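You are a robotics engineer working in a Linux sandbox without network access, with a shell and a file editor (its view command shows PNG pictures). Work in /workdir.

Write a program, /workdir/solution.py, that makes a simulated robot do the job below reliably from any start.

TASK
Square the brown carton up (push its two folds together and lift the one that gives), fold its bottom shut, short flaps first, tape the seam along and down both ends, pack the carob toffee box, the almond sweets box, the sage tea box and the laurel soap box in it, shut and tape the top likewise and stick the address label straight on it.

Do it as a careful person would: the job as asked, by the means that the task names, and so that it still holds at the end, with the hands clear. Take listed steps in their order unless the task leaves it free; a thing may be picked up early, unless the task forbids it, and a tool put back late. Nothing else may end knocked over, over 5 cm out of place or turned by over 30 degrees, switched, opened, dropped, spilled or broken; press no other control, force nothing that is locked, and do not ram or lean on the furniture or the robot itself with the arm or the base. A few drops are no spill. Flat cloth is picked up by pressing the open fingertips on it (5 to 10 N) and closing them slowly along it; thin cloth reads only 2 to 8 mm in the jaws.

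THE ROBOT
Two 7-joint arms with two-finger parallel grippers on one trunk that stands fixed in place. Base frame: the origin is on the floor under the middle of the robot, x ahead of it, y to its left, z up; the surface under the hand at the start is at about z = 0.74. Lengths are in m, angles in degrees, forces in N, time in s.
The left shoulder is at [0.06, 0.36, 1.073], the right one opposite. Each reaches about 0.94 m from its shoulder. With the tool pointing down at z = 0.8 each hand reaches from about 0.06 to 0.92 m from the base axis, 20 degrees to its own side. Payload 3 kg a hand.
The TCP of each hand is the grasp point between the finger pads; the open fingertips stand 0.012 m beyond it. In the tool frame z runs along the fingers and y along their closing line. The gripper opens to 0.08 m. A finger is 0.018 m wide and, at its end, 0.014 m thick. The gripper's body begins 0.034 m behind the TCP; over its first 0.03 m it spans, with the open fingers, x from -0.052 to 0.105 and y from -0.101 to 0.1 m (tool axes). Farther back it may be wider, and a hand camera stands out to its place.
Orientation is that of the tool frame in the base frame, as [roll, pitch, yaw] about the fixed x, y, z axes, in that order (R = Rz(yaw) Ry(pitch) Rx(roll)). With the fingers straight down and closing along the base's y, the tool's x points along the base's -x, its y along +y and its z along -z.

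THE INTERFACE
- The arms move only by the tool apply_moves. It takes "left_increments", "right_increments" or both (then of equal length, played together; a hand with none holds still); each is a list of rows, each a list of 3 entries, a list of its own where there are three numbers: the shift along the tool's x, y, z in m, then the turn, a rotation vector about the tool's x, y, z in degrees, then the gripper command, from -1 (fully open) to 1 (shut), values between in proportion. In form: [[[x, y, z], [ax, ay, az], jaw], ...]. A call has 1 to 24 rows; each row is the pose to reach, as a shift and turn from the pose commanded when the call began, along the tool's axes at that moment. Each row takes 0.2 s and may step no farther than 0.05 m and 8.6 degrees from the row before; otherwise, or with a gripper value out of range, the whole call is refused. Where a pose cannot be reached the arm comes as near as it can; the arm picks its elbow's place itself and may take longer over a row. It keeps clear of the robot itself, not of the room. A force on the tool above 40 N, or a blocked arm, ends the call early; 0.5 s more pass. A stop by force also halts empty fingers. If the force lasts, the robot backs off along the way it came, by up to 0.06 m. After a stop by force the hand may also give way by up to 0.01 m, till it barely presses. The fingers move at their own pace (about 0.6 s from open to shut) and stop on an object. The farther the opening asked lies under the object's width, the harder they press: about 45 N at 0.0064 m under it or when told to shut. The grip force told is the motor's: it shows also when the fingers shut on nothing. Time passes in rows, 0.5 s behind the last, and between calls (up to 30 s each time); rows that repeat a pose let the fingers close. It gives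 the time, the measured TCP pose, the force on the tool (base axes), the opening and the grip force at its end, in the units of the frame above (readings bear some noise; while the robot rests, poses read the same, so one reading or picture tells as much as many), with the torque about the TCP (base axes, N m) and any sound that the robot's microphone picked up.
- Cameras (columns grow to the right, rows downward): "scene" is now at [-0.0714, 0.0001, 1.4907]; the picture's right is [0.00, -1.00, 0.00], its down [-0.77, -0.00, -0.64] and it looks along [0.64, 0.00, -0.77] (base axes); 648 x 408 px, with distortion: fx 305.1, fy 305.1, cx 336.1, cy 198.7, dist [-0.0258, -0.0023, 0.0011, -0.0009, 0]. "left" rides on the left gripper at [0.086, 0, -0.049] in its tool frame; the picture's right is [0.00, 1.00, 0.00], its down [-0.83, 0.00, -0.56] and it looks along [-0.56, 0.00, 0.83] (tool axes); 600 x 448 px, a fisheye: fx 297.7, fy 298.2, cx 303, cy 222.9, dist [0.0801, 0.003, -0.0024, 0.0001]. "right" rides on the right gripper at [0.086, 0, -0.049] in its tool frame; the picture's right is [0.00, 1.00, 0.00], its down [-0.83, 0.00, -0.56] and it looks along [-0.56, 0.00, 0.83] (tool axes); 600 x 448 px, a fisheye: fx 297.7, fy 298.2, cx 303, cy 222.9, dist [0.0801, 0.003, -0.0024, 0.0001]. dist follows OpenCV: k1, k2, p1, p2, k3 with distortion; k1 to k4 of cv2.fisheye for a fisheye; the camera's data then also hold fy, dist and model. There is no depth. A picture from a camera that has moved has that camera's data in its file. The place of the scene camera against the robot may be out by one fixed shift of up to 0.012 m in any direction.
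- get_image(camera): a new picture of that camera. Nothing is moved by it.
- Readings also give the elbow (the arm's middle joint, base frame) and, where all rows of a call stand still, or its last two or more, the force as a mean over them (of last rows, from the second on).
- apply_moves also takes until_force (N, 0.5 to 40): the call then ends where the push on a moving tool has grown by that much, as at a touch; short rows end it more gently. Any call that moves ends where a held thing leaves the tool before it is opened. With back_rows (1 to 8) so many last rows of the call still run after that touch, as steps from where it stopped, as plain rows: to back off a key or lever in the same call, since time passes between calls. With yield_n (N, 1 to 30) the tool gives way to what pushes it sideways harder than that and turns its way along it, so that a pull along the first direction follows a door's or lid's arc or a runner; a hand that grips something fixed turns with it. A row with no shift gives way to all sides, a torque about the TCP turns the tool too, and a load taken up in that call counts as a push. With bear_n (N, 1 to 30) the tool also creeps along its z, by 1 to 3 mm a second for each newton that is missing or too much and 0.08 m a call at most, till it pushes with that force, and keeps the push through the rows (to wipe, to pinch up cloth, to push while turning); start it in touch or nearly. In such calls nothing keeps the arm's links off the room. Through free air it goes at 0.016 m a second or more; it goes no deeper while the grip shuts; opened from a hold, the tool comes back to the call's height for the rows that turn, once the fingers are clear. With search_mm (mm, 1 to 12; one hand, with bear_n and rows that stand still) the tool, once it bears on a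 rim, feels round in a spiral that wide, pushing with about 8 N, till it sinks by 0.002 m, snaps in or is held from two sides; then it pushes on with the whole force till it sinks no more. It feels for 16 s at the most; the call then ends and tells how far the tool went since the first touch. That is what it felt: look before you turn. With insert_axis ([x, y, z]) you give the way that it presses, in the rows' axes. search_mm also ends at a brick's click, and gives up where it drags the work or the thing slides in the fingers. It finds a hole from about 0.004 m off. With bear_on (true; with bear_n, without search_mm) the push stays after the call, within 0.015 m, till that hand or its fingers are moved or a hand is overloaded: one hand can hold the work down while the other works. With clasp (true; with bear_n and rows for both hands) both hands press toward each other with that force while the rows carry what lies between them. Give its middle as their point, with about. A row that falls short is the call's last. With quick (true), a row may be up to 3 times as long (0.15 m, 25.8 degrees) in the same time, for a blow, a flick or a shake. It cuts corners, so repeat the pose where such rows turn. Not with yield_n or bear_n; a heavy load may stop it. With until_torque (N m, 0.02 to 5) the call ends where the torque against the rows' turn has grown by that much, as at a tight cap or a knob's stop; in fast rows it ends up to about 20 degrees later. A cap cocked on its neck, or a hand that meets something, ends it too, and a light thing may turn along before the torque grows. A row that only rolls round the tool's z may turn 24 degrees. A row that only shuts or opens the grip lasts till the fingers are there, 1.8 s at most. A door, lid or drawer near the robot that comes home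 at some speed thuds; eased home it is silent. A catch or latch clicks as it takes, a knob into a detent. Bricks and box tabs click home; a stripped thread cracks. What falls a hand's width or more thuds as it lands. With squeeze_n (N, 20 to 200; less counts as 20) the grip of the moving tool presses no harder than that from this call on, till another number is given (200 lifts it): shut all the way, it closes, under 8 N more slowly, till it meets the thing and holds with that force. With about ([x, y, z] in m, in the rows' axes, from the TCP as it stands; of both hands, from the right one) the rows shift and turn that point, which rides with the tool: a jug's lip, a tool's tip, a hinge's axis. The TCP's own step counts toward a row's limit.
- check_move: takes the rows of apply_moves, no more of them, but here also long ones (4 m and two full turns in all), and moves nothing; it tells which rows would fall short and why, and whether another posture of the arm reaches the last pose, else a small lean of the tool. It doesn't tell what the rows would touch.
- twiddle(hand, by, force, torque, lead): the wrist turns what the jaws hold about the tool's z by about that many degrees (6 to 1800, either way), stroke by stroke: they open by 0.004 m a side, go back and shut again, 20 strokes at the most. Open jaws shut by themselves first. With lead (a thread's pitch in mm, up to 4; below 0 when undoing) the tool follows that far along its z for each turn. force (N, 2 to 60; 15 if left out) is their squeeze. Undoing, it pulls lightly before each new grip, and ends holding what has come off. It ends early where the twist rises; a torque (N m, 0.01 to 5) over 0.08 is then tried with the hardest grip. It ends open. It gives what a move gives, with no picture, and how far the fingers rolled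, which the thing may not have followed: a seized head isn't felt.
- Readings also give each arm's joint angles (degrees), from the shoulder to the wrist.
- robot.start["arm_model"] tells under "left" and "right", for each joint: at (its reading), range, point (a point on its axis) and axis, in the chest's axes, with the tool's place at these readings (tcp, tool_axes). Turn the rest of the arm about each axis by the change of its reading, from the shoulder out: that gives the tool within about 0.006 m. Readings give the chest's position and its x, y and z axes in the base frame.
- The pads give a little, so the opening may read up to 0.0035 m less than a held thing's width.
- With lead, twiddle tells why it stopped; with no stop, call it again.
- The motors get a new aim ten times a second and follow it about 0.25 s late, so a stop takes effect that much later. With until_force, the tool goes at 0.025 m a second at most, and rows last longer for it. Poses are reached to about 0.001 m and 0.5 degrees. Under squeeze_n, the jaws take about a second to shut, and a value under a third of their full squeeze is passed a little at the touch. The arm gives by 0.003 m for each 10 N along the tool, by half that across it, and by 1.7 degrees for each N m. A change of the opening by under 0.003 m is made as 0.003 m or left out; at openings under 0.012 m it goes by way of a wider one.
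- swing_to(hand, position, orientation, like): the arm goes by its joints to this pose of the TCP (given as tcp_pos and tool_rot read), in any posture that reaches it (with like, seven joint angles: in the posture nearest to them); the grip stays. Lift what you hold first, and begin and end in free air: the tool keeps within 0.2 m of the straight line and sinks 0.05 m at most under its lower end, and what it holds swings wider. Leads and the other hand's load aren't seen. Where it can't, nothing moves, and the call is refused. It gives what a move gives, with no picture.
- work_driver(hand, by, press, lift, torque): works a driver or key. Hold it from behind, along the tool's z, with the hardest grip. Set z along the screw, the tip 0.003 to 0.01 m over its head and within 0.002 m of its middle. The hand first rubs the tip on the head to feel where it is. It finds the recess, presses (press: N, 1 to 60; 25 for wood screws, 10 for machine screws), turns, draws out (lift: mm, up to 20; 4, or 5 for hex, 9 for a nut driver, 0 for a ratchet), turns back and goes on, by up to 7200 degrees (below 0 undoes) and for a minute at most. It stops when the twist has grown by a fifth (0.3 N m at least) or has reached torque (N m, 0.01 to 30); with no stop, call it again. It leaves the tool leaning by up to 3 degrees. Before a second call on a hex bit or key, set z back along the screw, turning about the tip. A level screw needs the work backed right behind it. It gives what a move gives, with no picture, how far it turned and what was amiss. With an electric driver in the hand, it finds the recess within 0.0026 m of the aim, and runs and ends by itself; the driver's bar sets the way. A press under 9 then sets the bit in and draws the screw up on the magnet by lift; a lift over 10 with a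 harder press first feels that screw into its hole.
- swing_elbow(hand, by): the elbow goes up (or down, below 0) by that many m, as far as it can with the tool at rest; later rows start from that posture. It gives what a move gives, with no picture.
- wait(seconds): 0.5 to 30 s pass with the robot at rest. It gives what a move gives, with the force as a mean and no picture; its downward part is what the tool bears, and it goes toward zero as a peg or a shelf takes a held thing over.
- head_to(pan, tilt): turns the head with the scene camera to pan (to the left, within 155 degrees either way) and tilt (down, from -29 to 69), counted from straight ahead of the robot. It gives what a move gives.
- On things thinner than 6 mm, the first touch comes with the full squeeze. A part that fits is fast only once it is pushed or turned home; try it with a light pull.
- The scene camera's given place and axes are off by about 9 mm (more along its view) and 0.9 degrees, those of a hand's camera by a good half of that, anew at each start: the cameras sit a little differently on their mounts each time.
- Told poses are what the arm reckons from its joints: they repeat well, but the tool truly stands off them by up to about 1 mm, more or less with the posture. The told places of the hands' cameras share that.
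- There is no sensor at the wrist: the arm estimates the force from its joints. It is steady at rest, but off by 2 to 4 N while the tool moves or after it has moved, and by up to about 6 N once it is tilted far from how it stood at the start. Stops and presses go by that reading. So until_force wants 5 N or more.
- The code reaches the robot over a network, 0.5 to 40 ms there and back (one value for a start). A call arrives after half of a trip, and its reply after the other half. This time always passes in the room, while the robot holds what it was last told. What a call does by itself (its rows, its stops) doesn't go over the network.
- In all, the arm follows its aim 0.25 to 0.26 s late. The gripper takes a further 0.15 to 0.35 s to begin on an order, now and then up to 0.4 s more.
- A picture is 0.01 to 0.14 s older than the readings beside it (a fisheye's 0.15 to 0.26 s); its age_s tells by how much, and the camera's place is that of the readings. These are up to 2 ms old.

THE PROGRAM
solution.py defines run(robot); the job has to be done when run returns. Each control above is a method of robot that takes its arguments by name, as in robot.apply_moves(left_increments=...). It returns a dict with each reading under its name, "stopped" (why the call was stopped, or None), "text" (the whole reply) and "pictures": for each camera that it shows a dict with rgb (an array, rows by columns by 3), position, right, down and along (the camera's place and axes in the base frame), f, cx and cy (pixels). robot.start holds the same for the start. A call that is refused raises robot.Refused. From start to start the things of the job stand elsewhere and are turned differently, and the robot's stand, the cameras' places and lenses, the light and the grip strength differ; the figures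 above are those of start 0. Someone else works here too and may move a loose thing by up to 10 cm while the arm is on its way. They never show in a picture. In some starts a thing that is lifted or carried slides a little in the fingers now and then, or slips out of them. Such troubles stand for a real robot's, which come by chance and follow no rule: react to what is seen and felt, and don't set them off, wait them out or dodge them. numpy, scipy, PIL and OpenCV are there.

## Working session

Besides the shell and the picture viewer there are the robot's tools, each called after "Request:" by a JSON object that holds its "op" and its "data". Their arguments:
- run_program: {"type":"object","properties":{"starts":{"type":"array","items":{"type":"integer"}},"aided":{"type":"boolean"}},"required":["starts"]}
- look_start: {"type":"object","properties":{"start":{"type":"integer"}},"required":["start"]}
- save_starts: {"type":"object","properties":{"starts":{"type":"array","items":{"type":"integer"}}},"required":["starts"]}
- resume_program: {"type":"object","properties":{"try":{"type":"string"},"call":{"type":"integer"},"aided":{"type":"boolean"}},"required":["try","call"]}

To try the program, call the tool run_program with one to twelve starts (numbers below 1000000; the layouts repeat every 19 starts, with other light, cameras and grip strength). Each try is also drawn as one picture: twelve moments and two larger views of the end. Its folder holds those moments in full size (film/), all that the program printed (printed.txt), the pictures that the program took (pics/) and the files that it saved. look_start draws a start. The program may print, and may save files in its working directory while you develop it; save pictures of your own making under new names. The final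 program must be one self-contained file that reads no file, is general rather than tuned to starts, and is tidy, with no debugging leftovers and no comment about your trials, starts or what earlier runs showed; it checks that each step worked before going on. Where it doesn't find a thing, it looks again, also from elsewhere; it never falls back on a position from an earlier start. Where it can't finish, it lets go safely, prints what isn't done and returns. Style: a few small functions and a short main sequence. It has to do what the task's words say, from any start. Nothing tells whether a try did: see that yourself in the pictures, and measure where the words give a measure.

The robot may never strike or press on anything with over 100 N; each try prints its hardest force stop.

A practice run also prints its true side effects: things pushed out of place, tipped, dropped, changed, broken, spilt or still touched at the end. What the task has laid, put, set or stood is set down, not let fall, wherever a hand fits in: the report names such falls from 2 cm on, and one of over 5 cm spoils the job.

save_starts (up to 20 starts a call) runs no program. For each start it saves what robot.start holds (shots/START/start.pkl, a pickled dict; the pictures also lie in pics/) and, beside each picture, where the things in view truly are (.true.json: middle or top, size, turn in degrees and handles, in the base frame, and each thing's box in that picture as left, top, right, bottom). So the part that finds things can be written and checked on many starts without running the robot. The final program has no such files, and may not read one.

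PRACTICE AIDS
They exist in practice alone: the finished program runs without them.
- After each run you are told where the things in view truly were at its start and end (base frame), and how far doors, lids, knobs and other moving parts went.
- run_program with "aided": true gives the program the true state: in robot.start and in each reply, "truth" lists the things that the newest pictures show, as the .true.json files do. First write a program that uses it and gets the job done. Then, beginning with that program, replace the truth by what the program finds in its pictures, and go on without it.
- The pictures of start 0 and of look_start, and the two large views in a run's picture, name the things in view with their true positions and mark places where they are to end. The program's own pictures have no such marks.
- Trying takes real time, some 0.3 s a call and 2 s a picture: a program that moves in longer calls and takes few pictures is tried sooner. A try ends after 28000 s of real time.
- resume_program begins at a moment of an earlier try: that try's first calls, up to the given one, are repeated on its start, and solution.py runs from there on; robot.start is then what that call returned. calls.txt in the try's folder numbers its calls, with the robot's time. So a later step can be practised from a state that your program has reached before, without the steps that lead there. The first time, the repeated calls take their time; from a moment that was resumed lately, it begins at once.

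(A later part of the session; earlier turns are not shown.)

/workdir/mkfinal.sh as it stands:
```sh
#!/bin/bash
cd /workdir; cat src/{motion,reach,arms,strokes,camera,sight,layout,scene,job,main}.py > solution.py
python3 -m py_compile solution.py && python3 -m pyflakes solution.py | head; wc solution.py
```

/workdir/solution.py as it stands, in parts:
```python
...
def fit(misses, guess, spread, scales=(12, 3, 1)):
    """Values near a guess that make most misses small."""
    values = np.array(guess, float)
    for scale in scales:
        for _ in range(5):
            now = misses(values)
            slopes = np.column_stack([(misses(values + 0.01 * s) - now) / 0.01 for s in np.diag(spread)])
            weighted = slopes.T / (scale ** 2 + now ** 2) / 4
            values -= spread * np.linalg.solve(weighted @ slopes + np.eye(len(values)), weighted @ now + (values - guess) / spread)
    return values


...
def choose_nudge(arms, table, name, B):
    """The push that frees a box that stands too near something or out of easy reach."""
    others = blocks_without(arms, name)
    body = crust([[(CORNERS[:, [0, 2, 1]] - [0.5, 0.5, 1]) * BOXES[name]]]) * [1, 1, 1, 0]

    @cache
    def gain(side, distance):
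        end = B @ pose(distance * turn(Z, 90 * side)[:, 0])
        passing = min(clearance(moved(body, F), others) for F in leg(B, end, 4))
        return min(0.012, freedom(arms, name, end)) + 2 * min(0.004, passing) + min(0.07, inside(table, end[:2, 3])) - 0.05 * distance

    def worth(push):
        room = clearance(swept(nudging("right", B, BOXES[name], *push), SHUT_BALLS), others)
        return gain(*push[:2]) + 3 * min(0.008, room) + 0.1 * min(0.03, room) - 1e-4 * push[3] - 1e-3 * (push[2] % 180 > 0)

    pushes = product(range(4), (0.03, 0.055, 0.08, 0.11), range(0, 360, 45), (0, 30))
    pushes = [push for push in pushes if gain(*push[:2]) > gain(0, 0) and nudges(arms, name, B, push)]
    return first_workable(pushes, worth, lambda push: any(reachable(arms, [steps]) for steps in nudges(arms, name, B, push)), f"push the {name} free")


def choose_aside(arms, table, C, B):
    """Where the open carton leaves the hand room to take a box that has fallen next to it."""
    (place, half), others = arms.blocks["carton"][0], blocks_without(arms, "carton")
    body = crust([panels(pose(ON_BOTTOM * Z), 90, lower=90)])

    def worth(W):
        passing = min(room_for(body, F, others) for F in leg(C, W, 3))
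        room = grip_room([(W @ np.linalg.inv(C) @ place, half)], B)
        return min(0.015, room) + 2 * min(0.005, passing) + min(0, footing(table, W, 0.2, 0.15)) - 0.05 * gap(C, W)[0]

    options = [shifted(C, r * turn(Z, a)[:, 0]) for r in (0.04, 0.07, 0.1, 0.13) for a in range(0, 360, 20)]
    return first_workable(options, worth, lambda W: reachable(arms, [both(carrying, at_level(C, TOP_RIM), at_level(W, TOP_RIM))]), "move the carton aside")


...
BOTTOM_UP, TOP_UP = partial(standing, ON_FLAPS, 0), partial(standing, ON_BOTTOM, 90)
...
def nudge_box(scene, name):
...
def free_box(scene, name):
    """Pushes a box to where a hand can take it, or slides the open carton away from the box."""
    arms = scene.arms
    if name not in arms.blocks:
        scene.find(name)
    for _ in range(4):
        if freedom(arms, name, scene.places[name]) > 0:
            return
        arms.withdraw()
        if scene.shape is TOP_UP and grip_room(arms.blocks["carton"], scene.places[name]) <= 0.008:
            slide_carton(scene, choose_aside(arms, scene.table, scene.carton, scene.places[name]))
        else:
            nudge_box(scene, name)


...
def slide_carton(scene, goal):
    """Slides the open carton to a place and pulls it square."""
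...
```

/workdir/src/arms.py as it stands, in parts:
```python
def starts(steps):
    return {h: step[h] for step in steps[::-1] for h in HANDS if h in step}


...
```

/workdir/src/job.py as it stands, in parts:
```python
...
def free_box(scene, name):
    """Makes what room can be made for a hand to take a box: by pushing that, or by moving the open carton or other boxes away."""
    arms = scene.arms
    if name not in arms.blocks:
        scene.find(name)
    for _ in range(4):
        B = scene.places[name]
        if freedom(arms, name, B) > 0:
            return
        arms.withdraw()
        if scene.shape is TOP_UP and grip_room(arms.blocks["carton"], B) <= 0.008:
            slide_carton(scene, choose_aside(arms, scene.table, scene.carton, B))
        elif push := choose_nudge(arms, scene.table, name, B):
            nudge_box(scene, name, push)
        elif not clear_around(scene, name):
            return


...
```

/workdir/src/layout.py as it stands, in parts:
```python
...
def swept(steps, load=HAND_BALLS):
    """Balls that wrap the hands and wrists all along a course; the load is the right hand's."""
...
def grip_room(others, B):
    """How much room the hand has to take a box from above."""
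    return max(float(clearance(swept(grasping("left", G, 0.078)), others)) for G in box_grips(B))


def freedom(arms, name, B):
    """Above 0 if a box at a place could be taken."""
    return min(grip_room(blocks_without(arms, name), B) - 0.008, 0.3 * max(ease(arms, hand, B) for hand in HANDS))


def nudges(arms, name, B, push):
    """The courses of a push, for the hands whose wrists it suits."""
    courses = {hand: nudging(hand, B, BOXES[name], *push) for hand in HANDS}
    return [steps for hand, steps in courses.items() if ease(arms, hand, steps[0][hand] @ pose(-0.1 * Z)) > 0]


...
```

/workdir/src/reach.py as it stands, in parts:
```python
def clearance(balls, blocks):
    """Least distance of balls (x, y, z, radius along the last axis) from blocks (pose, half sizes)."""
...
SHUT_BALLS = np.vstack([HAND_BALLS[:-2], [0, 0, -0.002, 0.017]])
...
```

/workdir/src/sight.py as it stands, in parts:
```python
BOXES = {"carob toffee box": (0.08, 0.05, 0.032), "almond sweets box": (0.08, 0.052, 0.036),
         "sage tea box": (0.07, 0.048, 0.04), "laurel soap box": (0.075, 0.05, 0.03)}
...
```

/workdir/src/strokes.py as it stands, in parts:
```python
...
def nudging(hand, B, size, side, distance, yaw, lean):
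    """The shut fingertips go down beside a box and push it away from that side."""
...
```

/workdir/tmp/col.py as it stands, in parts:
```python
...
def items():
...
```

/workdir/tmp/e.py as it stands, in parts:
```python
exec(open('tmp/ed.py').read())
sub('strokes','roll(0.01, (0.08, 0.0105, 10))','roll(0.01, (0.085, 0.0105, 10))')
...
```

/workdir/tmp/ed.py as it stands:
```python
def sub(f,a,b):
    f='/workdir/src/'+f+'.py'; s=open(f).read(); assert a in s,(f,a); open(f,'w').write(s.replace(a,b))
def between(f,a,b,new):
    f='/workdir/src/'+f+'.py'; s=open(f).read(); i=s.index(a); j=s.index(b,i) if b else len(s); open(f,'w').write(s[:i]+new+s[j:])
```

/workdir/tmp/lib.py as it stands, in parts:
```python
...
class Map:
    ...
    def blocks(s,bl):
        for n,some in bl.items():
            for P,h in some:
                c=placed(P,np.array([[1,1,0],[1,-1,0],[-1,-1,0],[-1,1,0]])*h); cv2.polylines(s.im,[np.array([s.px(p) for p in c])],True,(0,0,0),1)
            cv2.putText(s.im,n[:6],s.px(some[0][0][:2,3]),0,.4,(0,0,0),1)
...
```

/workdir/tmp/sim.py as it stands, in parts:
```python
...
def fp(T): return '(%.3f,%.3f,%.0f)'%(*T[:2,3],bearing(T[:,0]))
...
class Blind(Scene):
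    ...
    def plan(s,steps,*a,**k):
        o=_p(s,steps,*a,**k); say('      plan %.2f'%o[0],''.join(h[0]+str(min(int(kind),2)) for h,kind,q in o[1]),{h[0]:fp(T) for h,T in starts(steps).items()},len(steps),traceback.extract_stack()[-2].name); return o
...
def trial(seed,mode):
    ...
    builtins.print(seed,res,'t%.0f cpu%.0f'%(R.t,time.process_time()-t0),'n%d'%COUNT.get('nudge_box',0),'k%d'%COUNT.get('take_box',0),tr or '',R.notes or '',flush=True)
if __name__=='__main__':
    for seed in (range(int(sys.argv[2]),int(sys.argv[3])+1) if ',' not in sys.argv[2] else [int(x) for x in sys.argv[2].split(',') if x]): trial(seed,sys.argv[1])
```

```bash
cd /workdir; cat > tmp/n1.py <<'EOF'
import sys
seed=int(sys.argv[1]); skip=int(sys.argv[2]); sys.argv=['x','b','0','0']
src=open('/workdir/tmp/sim.py').read().replace("if __name__=='__main__':","if 0:"); exec(src)
_fw=first_workable
def first_workable(options,worth,works,what=None):
    global skip
    o=_fw(options,worth,works,what)
    if o is not None: return o
    skip-=1
    if skip>=0: return
    fr=sys._getframe(1).f_locals; name=fr['name']
    sc=LAST_SCENE; arms=sc.arms; B=sc.places[name]; P=builtins.print
    P(name,fp(B),BOXES[name],len(options),'freedom',freedom(arms,name,B),{k:round(grip_room(v,B),3) for k,v in arms.blocks.items() if k!=name})
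    P({k[:5]:round(freedom(arms,k,sc.places[k]),3) for k in BOXES if k in arms.blocks},'now %.3f'%fr['gain'](0,0),[[round(float(fr['gain'](s,d)),3) for d in (.03,.055,.08,.11)] for s in range(4)])
    for w,push in sorted(((worth(o),o) for o in options),reverse=True)[:8]:
        st=nudging('right',B,BOXES[name],*push)
        P(push,'%.3f'%w,{k[:5]:(round(float(clearance(swept(st,SHUT_BALLS),v)),3),round(float(clearance(swept(st),v)),3)) for k,v in arms.blocks.items() if k!=name and clearance(swept(st),v)<.02},[(list(starts(s)),round(float(arms.plan(s,('carton',*BOXES))[0]),2)) for s in nudges(arms,name,B,push)])
    raise SystemError
trial(seed,'b')
EOF
export OMP_NUM_THREADS=1; python3 tmp/n1.py 45 1; grep -n "^BOXES" -A2 src/*.py
```

```text
almond sweets box (0.521,0.091,-152) (0.08, 0.052, 0.036) 80 freedom -0.012741885978715358 {'leaflet': 0.224, 'label': -0.005, 'tape gun': 0.467, 'sage tea box': 0.085, 'carton': 0.057}
{'almon': -0.013, 'sage ': np.float64(0.022)} now 0.065 [[0.078, 0.078, 0.052, 0.022], [0.039, 0.028, 0.032, 0.024], [0.007, -0.008, -0.028, -0.029], [0.061, 0.065, 0.073, 0.081]]
(3, 0.11, 270, 0) 0.064 {'label': (-0.005, -0.005)} [(['left'], -0.31), (['right'], -0.31)]
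(3, 0.08, 270, 0) 0.051 {'label': (-0.007, -0.007)} [(['left'], -0.38), (['right'], -0.38)]
(3, 0.055, 270, 0) 0.048 {'label': (-0.005, -0.005)} [(['left'], -0.35), (['right'], -0.35)]
(3, 0.11, 180, 0) 0.043 {'label': (-0.012, -0.019), 'carto': (-0.002, -0.002)} [(['left'], -0.97), (['right'], -0.97)]
(3, 0.11, 0, 0) 0.043 {'label': (-0.012, -0.019), 'carto': (-0.002, -0.002)} [(['left'], -0.97), (['right'], -0.97)]
(3, 0.11, 315, 0) 0.042 {'label': (-0.012, -0.015)} [(['left'], -0.73), (['right'], -0.73)]
(3, 0.11, 225, 0) 0.042 {'label': (-0.012, -0.017), 'carto': (0.006, 0.006)} [(['left'], -0.6), (['right'], -0.6)]
(3, 0.11, 135, 0) 0.042 {'label': (-0.012, -0.015), 'carto': (-0.006, -0.006)} [(['left'], -0.73), (['right'], -0.73)]
45 FAIL pack t181 cpu46 n1 k4 {'(slip)': 2} 
src/sight.py:3:BOXES = {"carob toffee box": (0.08, 0.05, 0.032), "almond sweets box": (0.08, 0.052, 0.036),
src/sight.py-4-         "sage tea box": (0.07, 0.048, 0.04), "laurel soap box": (0.075, 0.05, 0.03)}
src/sight.py-5-LABEL_HEIGHT, GUN_HEIGHT = 0.815, 0.769
```

```bash
cd /workdir; cat > tmp/e1.py <<'EOF'
exec(open('tmp/ed.py').read())
sub('layout','range(0, 360, 45), (0, 30))','range(0, 360, 30), (0, 30, -20))')
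sub('layout','- 1e-4 * push[3] -','- 1e-4 * abs(push[3]) -')
EOF
python3 tmp/e1.py; export OMP_NUM_THREADS=1; python3 tmp/sim.py b 45, x v | cut -c1-200; ./mkfinal.sh; cp solution.py tmp/final_097.py; rm -rf tmp/srcA; cp -r src tmp/srcA; SRC=tmp/srcA nohup python3 tmp/sim.py f 38 75 > tmp/sA.txt 2>&1 &
```

```text
{'leaflet': '(0.789,-0.229,0)', 'label': '(0.607,0.101,3)', 'tape gun': '(0.502,-0.544,12)', 'carob toffee box': '(0.497,0.034,131)', 'almond sweets box': '(0.542,0.271,-160)', 'sage tea box': '(0.409
STEP look_around 
STEP choose_places 
STEP lay_out (0.460,-0.160,-137)
  > nudge_box carob toffee box (0.498,0.035,131) (1, 0.055, 180, 30)
  > take_box carob toffee box (0.455,0.002,125) (0.460,0.380,180)
STEP ready_boxes (0.460,-0.160,-137)
STEP jump (0.460,-0.160,-137)
STEP pack (0.460,-0.160,-137)
  > take_box carob toffee box (0.461,0.379,-0) (0.429,-0.189,43)
  > take_box almond sweets box (0.541,0.270,-160) (0.429,-0.189,43)
   slip almond sweets box (0.521,0.092,-152)
  TROUBLE a move was stopped (slip) ready:122 <genexpr>:122 enter:147 play:71
  > take_box laurel soap box (0.488,0.170,135) (0.540,0.300,180)
   slip laurel soap box (0.510,0.205,94)
  TROUBLE a move was stopped (slip) ready:122 <genexpr>:122 enter:147 play:71
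  > take_box almond sweets box (0.521,0.091,-152) (0.429,-0.189,43)
  TROUBLE the arms find no way to their next place take_box:115 at_thing:153 approach:142 ready:126
  > take_box almond sweets box (0.521,0.091,-152) (0.429,-0.189,43)
  TROUBLE the arms find no way to their next place take_box:115 at_thing:153 approach:142 ready:126
  > take_box almond sweets box (0.521,0.091,-152) (0.429,-0.189,43)
  TROUBLE the arms find no way to their next place take_box:115 at_thing:153 approach:142 ready:126
  > take_box almond sweets box (0.521,0.091,-152) (0.429,-0.189,43)
  TROUBLE the arms find no way to their next place take_box:115 at_thing:153 approach:142 ready:126
  > take_box almond sweets box (0.521,0.091,-152) (0.429,-0.189,43)
  TROUBLE the arms find no way to their next place take_box:115 at_thing:153 approach:142 ready:126
45 FAIL pack t267 cpu117 n1 k9 {'(slip)': 2, 'the arms find no way to their next place': 5} 
 1920 12291 96142 solution.py
python3.13: No module named pyflakes
```

```bash
cd /workdir; export OMP_NUM_THREADS=1; python3 tmp/n1.py 45 1
```

```text
almond sweets box (0.521,0.091,-152) (0.08, 0.052, 0.036) 180 freedom -0.012741885978715358 {'leaflet': 0.224, 'label': -0.005, 'tape gun': 0.467, 'sage tea box': 0.085, 'carton': 0.057}
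{'almon': -0.013, 'sage ': np.float64(0.022)} now 0.065 [[0.078, 0.078, 0.052, 0.022], [0.039, 0.028, 0.032, 0.024], [0.007, -0.008, -0.028, -0.029], [0.061, 0.065, 0.073, 0.081]]
(3, 0.11, 270, 0) 0.064 {'label': (-0.005, -0.005)} [(['left'], -0.31), (['right'], -0.31)]
(3, 0.08, 270, 0) 0.051 {'label': (-0.007, -0.007)} [(['left'], -0.38), (['right'], -0.38)]
(3, 0.055, 270, 0) 0.048 {'label': (-0.005, -0.005)} [(['left'], -0.35), (['right'], -0.35)]
(3, 0.11, 240, 0) 0.046 {'label': (-0.011, -0.016), 'carto': (0.018, 0.018)} [(['left'], -0.6), (['right'], -0.6)]
(3, 0.11, 60, 0) 0.046 {'label': (-0.011, -0.016), 'carto': (0.015, 0.015)} [(['left'], -0.6), (['right'], -0.6)]
(3, 0.11, 180, 0) 0.043 {'label': (-0.012, -0.019), 'carto': (-0.002, -0.002)} [(['left'], -0.97), (['right'], -0.97)]
(3, 0.11, 0, 0) 0.043 {'label': (-0.012, -0.019), 'carto': (-0.002, -0.002)} [(['left'], -0.97), (['right'], -0.97)]
(3, 0.11, 330, 0) 0.042 {'label': (-0.012, -0.022), 'carto': (0.017, 0.017)} [(['left'], -1.11), (['right'], -1.11)]
45 FAIL pack t181 cpu50 n1 k4 {'(slip)': 2} 
```

```bash
cd /workdir; export OMP_NUM_THREADS=1; sed -i 's/reverse=True)\[:8\]:/reverse=True):\n        if push[:2]!=(3,0.11) or push[2] not in (60,90,120,240,270,300): continue/' tmp/n1.py; python3 tmp/n1.py 45 1
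```

```text
almond sweets box (0.521,0.091,-152) (0.08, 0.052, 0.036) 180 freedom -0.012741885978715358 {'leaflet': 0.224, 'label': -0.005, 'tape gun': 0.467, 'sage tea box': 0.085, 'carton': 0.057}
{'almon': -0.013, 'sage ': np.float64(0.022)} now 0.065 [[0.078, 0.078, 0.052, 0.022], [0.039, 0.028, 0.032, 0.024], [0.007, -0.008, -0.028, -0.029], [0.061, 0.065, 0.073, 0.081]]
(3, 0.11, 270, 0) 0.064 {'label': (-0.005, -0.005)} [(['left'], -0.31), (['right'], -0.31)]
(3, 0.11, 240, 0) 0.046 {'label': (-0.011, -0.016), 'carto': (0.018, 0.018)} [(['left'], -0.6), (['right'], -0.6)]
(3, 0.11, 60, 0) 0.046 {'label': (-0.011, -0.016), 'carto': (0.015, 0.015)} [(['left'], -0.6), (['right'], -0.6)]
(3, 0.11, 300, 0) 0.042 {'label': (-0.012, -0.012)} [(['left'], -0.6), (['right'], -0.6)]
(3, 0.11, 120, 0) 0.032 {'label': (-0.012, -0.012), 'carto': (-0.015, -0.015)} [(['left'], -0.6), (['right'], -0.6)]
(3, 0.11, 90, 0) 0.031 {'label': (-0.005, -0.005), 'carto': (-0.016, -0.016)} [(['left'], -0.31), (['right'], -0.31)]
(3, 0.11, 60, -20) 0.023 {'label': (-0.003, -0.003), 'carto': (-0.018, -0.018)} [(['left'], -0.15), (['right'], -0.15)]
(3, 0.11, 120, 30) -0.013 {'label': (-0.029, -0.029)} [(['left'], -1.44), (['right'], -13.87)]
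(3, 0.11, 90, 30) -0.013 {'label': (-0.029, -0.029)} [(['left'], -1.44), (['right'], -10.62)]
(3, 0.11, 60, 30) -0.013 {'label': (-0.029, -0.029)} [(['left'], -1.44), (['right'], -1.44)]
(3, 0.11, 300, 30) -0.027 {'label': (-0.019, -0.019), 'carto': (-0.033, -0.033)} [(['left'], -1.2), (['right'], -1.2)]
(3, 0.11, 270, 30) -0.028 {'label': (0.017, 0.013), 'sage ': (0.02, 0.02), 'carto': (-0.034, -0.034)} [(['left'], -1.2), (['right'], -1.2)]
(3, 0.11, 240, 30) -0.029 {'label': (0.005, 0.005), 'carto': (-0.034, -0.034)} [(['left'], -0.78), (['right'], -0.78)]
(3, 0.11, 300, -20) -0.030 {'label': (-0.035, -0.035)} [(['left'], -1.74), (['right'], -1.74)]
(3, 0.11, 270, -20) -0.030 {'label': (-0.035, -0.035)} [(['left'], -1.74), (['right'], -1.74)]
(3, 0.11, 240, -20) -0.030 {'label': (-0.035, -0.035)} [(['left'], -1.74), (['right'], -1.74)]
(3, 0.11, 90, -20) -0.039 {'label': (0.004, 0.004), 'carto': (-0.038, -0.038)} [(['left'], -1.09), (['right'], -1.09)]
(3, 0.11, 120, -20) -0.092 {'label': (-0.016, -0.016), 'carto': (-0.055, -0.055)} [(['left'], -1.09), (['right'], -1.09)]
45 FAIL pack t181 cpu55 n1 k4 {'(slip)': 2} 
```

```bash
cd /workdir; cat > tmp/e1.py <<'EOF'
exec(open('tmp/ed.py').read())
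sub('job','''        if scene.shape is TOP_UP and grip_room(arms.blocks["carton"], B) <= 0.008:
            slide_carton(scene, choose_aside(arms, scene.table, scene.carton, B))
        elif push := choose_nudge(arms, scene.table, name, B):
            nudge_box(scene, name, push)
''','''        beside = grip_room(arms.blocks["carton"], B) if scene.shape is TOP_UP else 1
        if beside > 0.008 and (push := choose_nudge(arms, scene.table, name, B)):
            nudge_box(scene, name, push)
        elif beside < 0.1:
            slide_carton(scene, choose_aside(arms, scene.table, scene.carton, B, 0.11 if beside > 0.008 else 0.015))
''')
sub('job','''    for _ in range(4):
        B = scene.places[name]''','''    for _ in range(5):
        B = scene.places[name]''')
sub('layout','def choose_aside(arms, table, C, B):','def choose_aside(arms, table, C, B, wanted):')
sub('layout','return min(0.015, room) + 2 * min(0.005, passing)','return min(wanted, room) + 2 * min(0.005, passing)')
EOF
python3 tmp/e1.py; export OMP_NUM_THREADS=1; python3 tmp/sim.py b 45, x v | cut -c1-200; ./mkfinal.sh 2>/dev/null; cp solution.py tmp/final_097.py; cat tmp/sA.txt
```

```text
{'leaflet': '(0.789,-0.229,0)', 'label': '(0.607,0.101,3)', 'tape gun': '(0.502,-0.544,12)', 'carob toffee box': '(0.497,0.034,131)', 'almond sweets box': '(0.542,0.271,-160)', 'sage tea box': '(0.409
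STEP look_around 
STEP choose_places 
STEP lay_out (0.460,-0.160,-137)
  > nudge_box carob toffee box (0.498,0.035,131) (1, 0.055, 180, 30)
  > take_box carob toffee box (0.455,0.002,125) (0.460,0.380,180)
STEP ready_boxes (0.460,-0.160,-137)
STEP jump (0.460,-0.160,-137)
STEP pack (0.460,-0.160,-137)
  > take_box carob toffee box (0.461,0.379,-0) (0.429,-0.189,43)
  > take_box almond sweets box (0.541,0.270,-160) (0.429,-0.189,43)
   slip almond sweets box (0.521,0.092,-152)
  TROUBLE a move was stopped (slip) ready:122 <genexpr>:122 enter:147 play:71
  > take_box laurel soap box (0.488,0.170,135) (0.540,0.300,180)
   slip laurel soap box (0.510,0.205,94)
  TROUBLE a move was stopped (slip) ready:122 <genexpr>:122 enter:147 play:71
  > nudge_box almond sweets box (0.521,0.091,-152) (3, 0.11, 270, 30)
  > take_box almond sweets box (0.477,0.190,-160) (0.416,-0.258,43)
  > take_box sage tea box (0.408,0.253,-135) (0.479,-0.200,-137)
  > take_box laurel soap box (0.511,0.205,-87) (0.479,-0.200,-137)
STEP recentre (0.460,-0.160,-137)
45 ok t320 cpu57 n2 k7 {'(slip)': 2} 
 1921 12308 96234 solution.py
38 ok t728 cpu37 n0 k5  
39 ok t834 cpu52 n0 k9 {'(slip)': 3} 
40 ok t737 cpu42 n0 k6  
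41 ok t747 cpu41 n1 k5  
```

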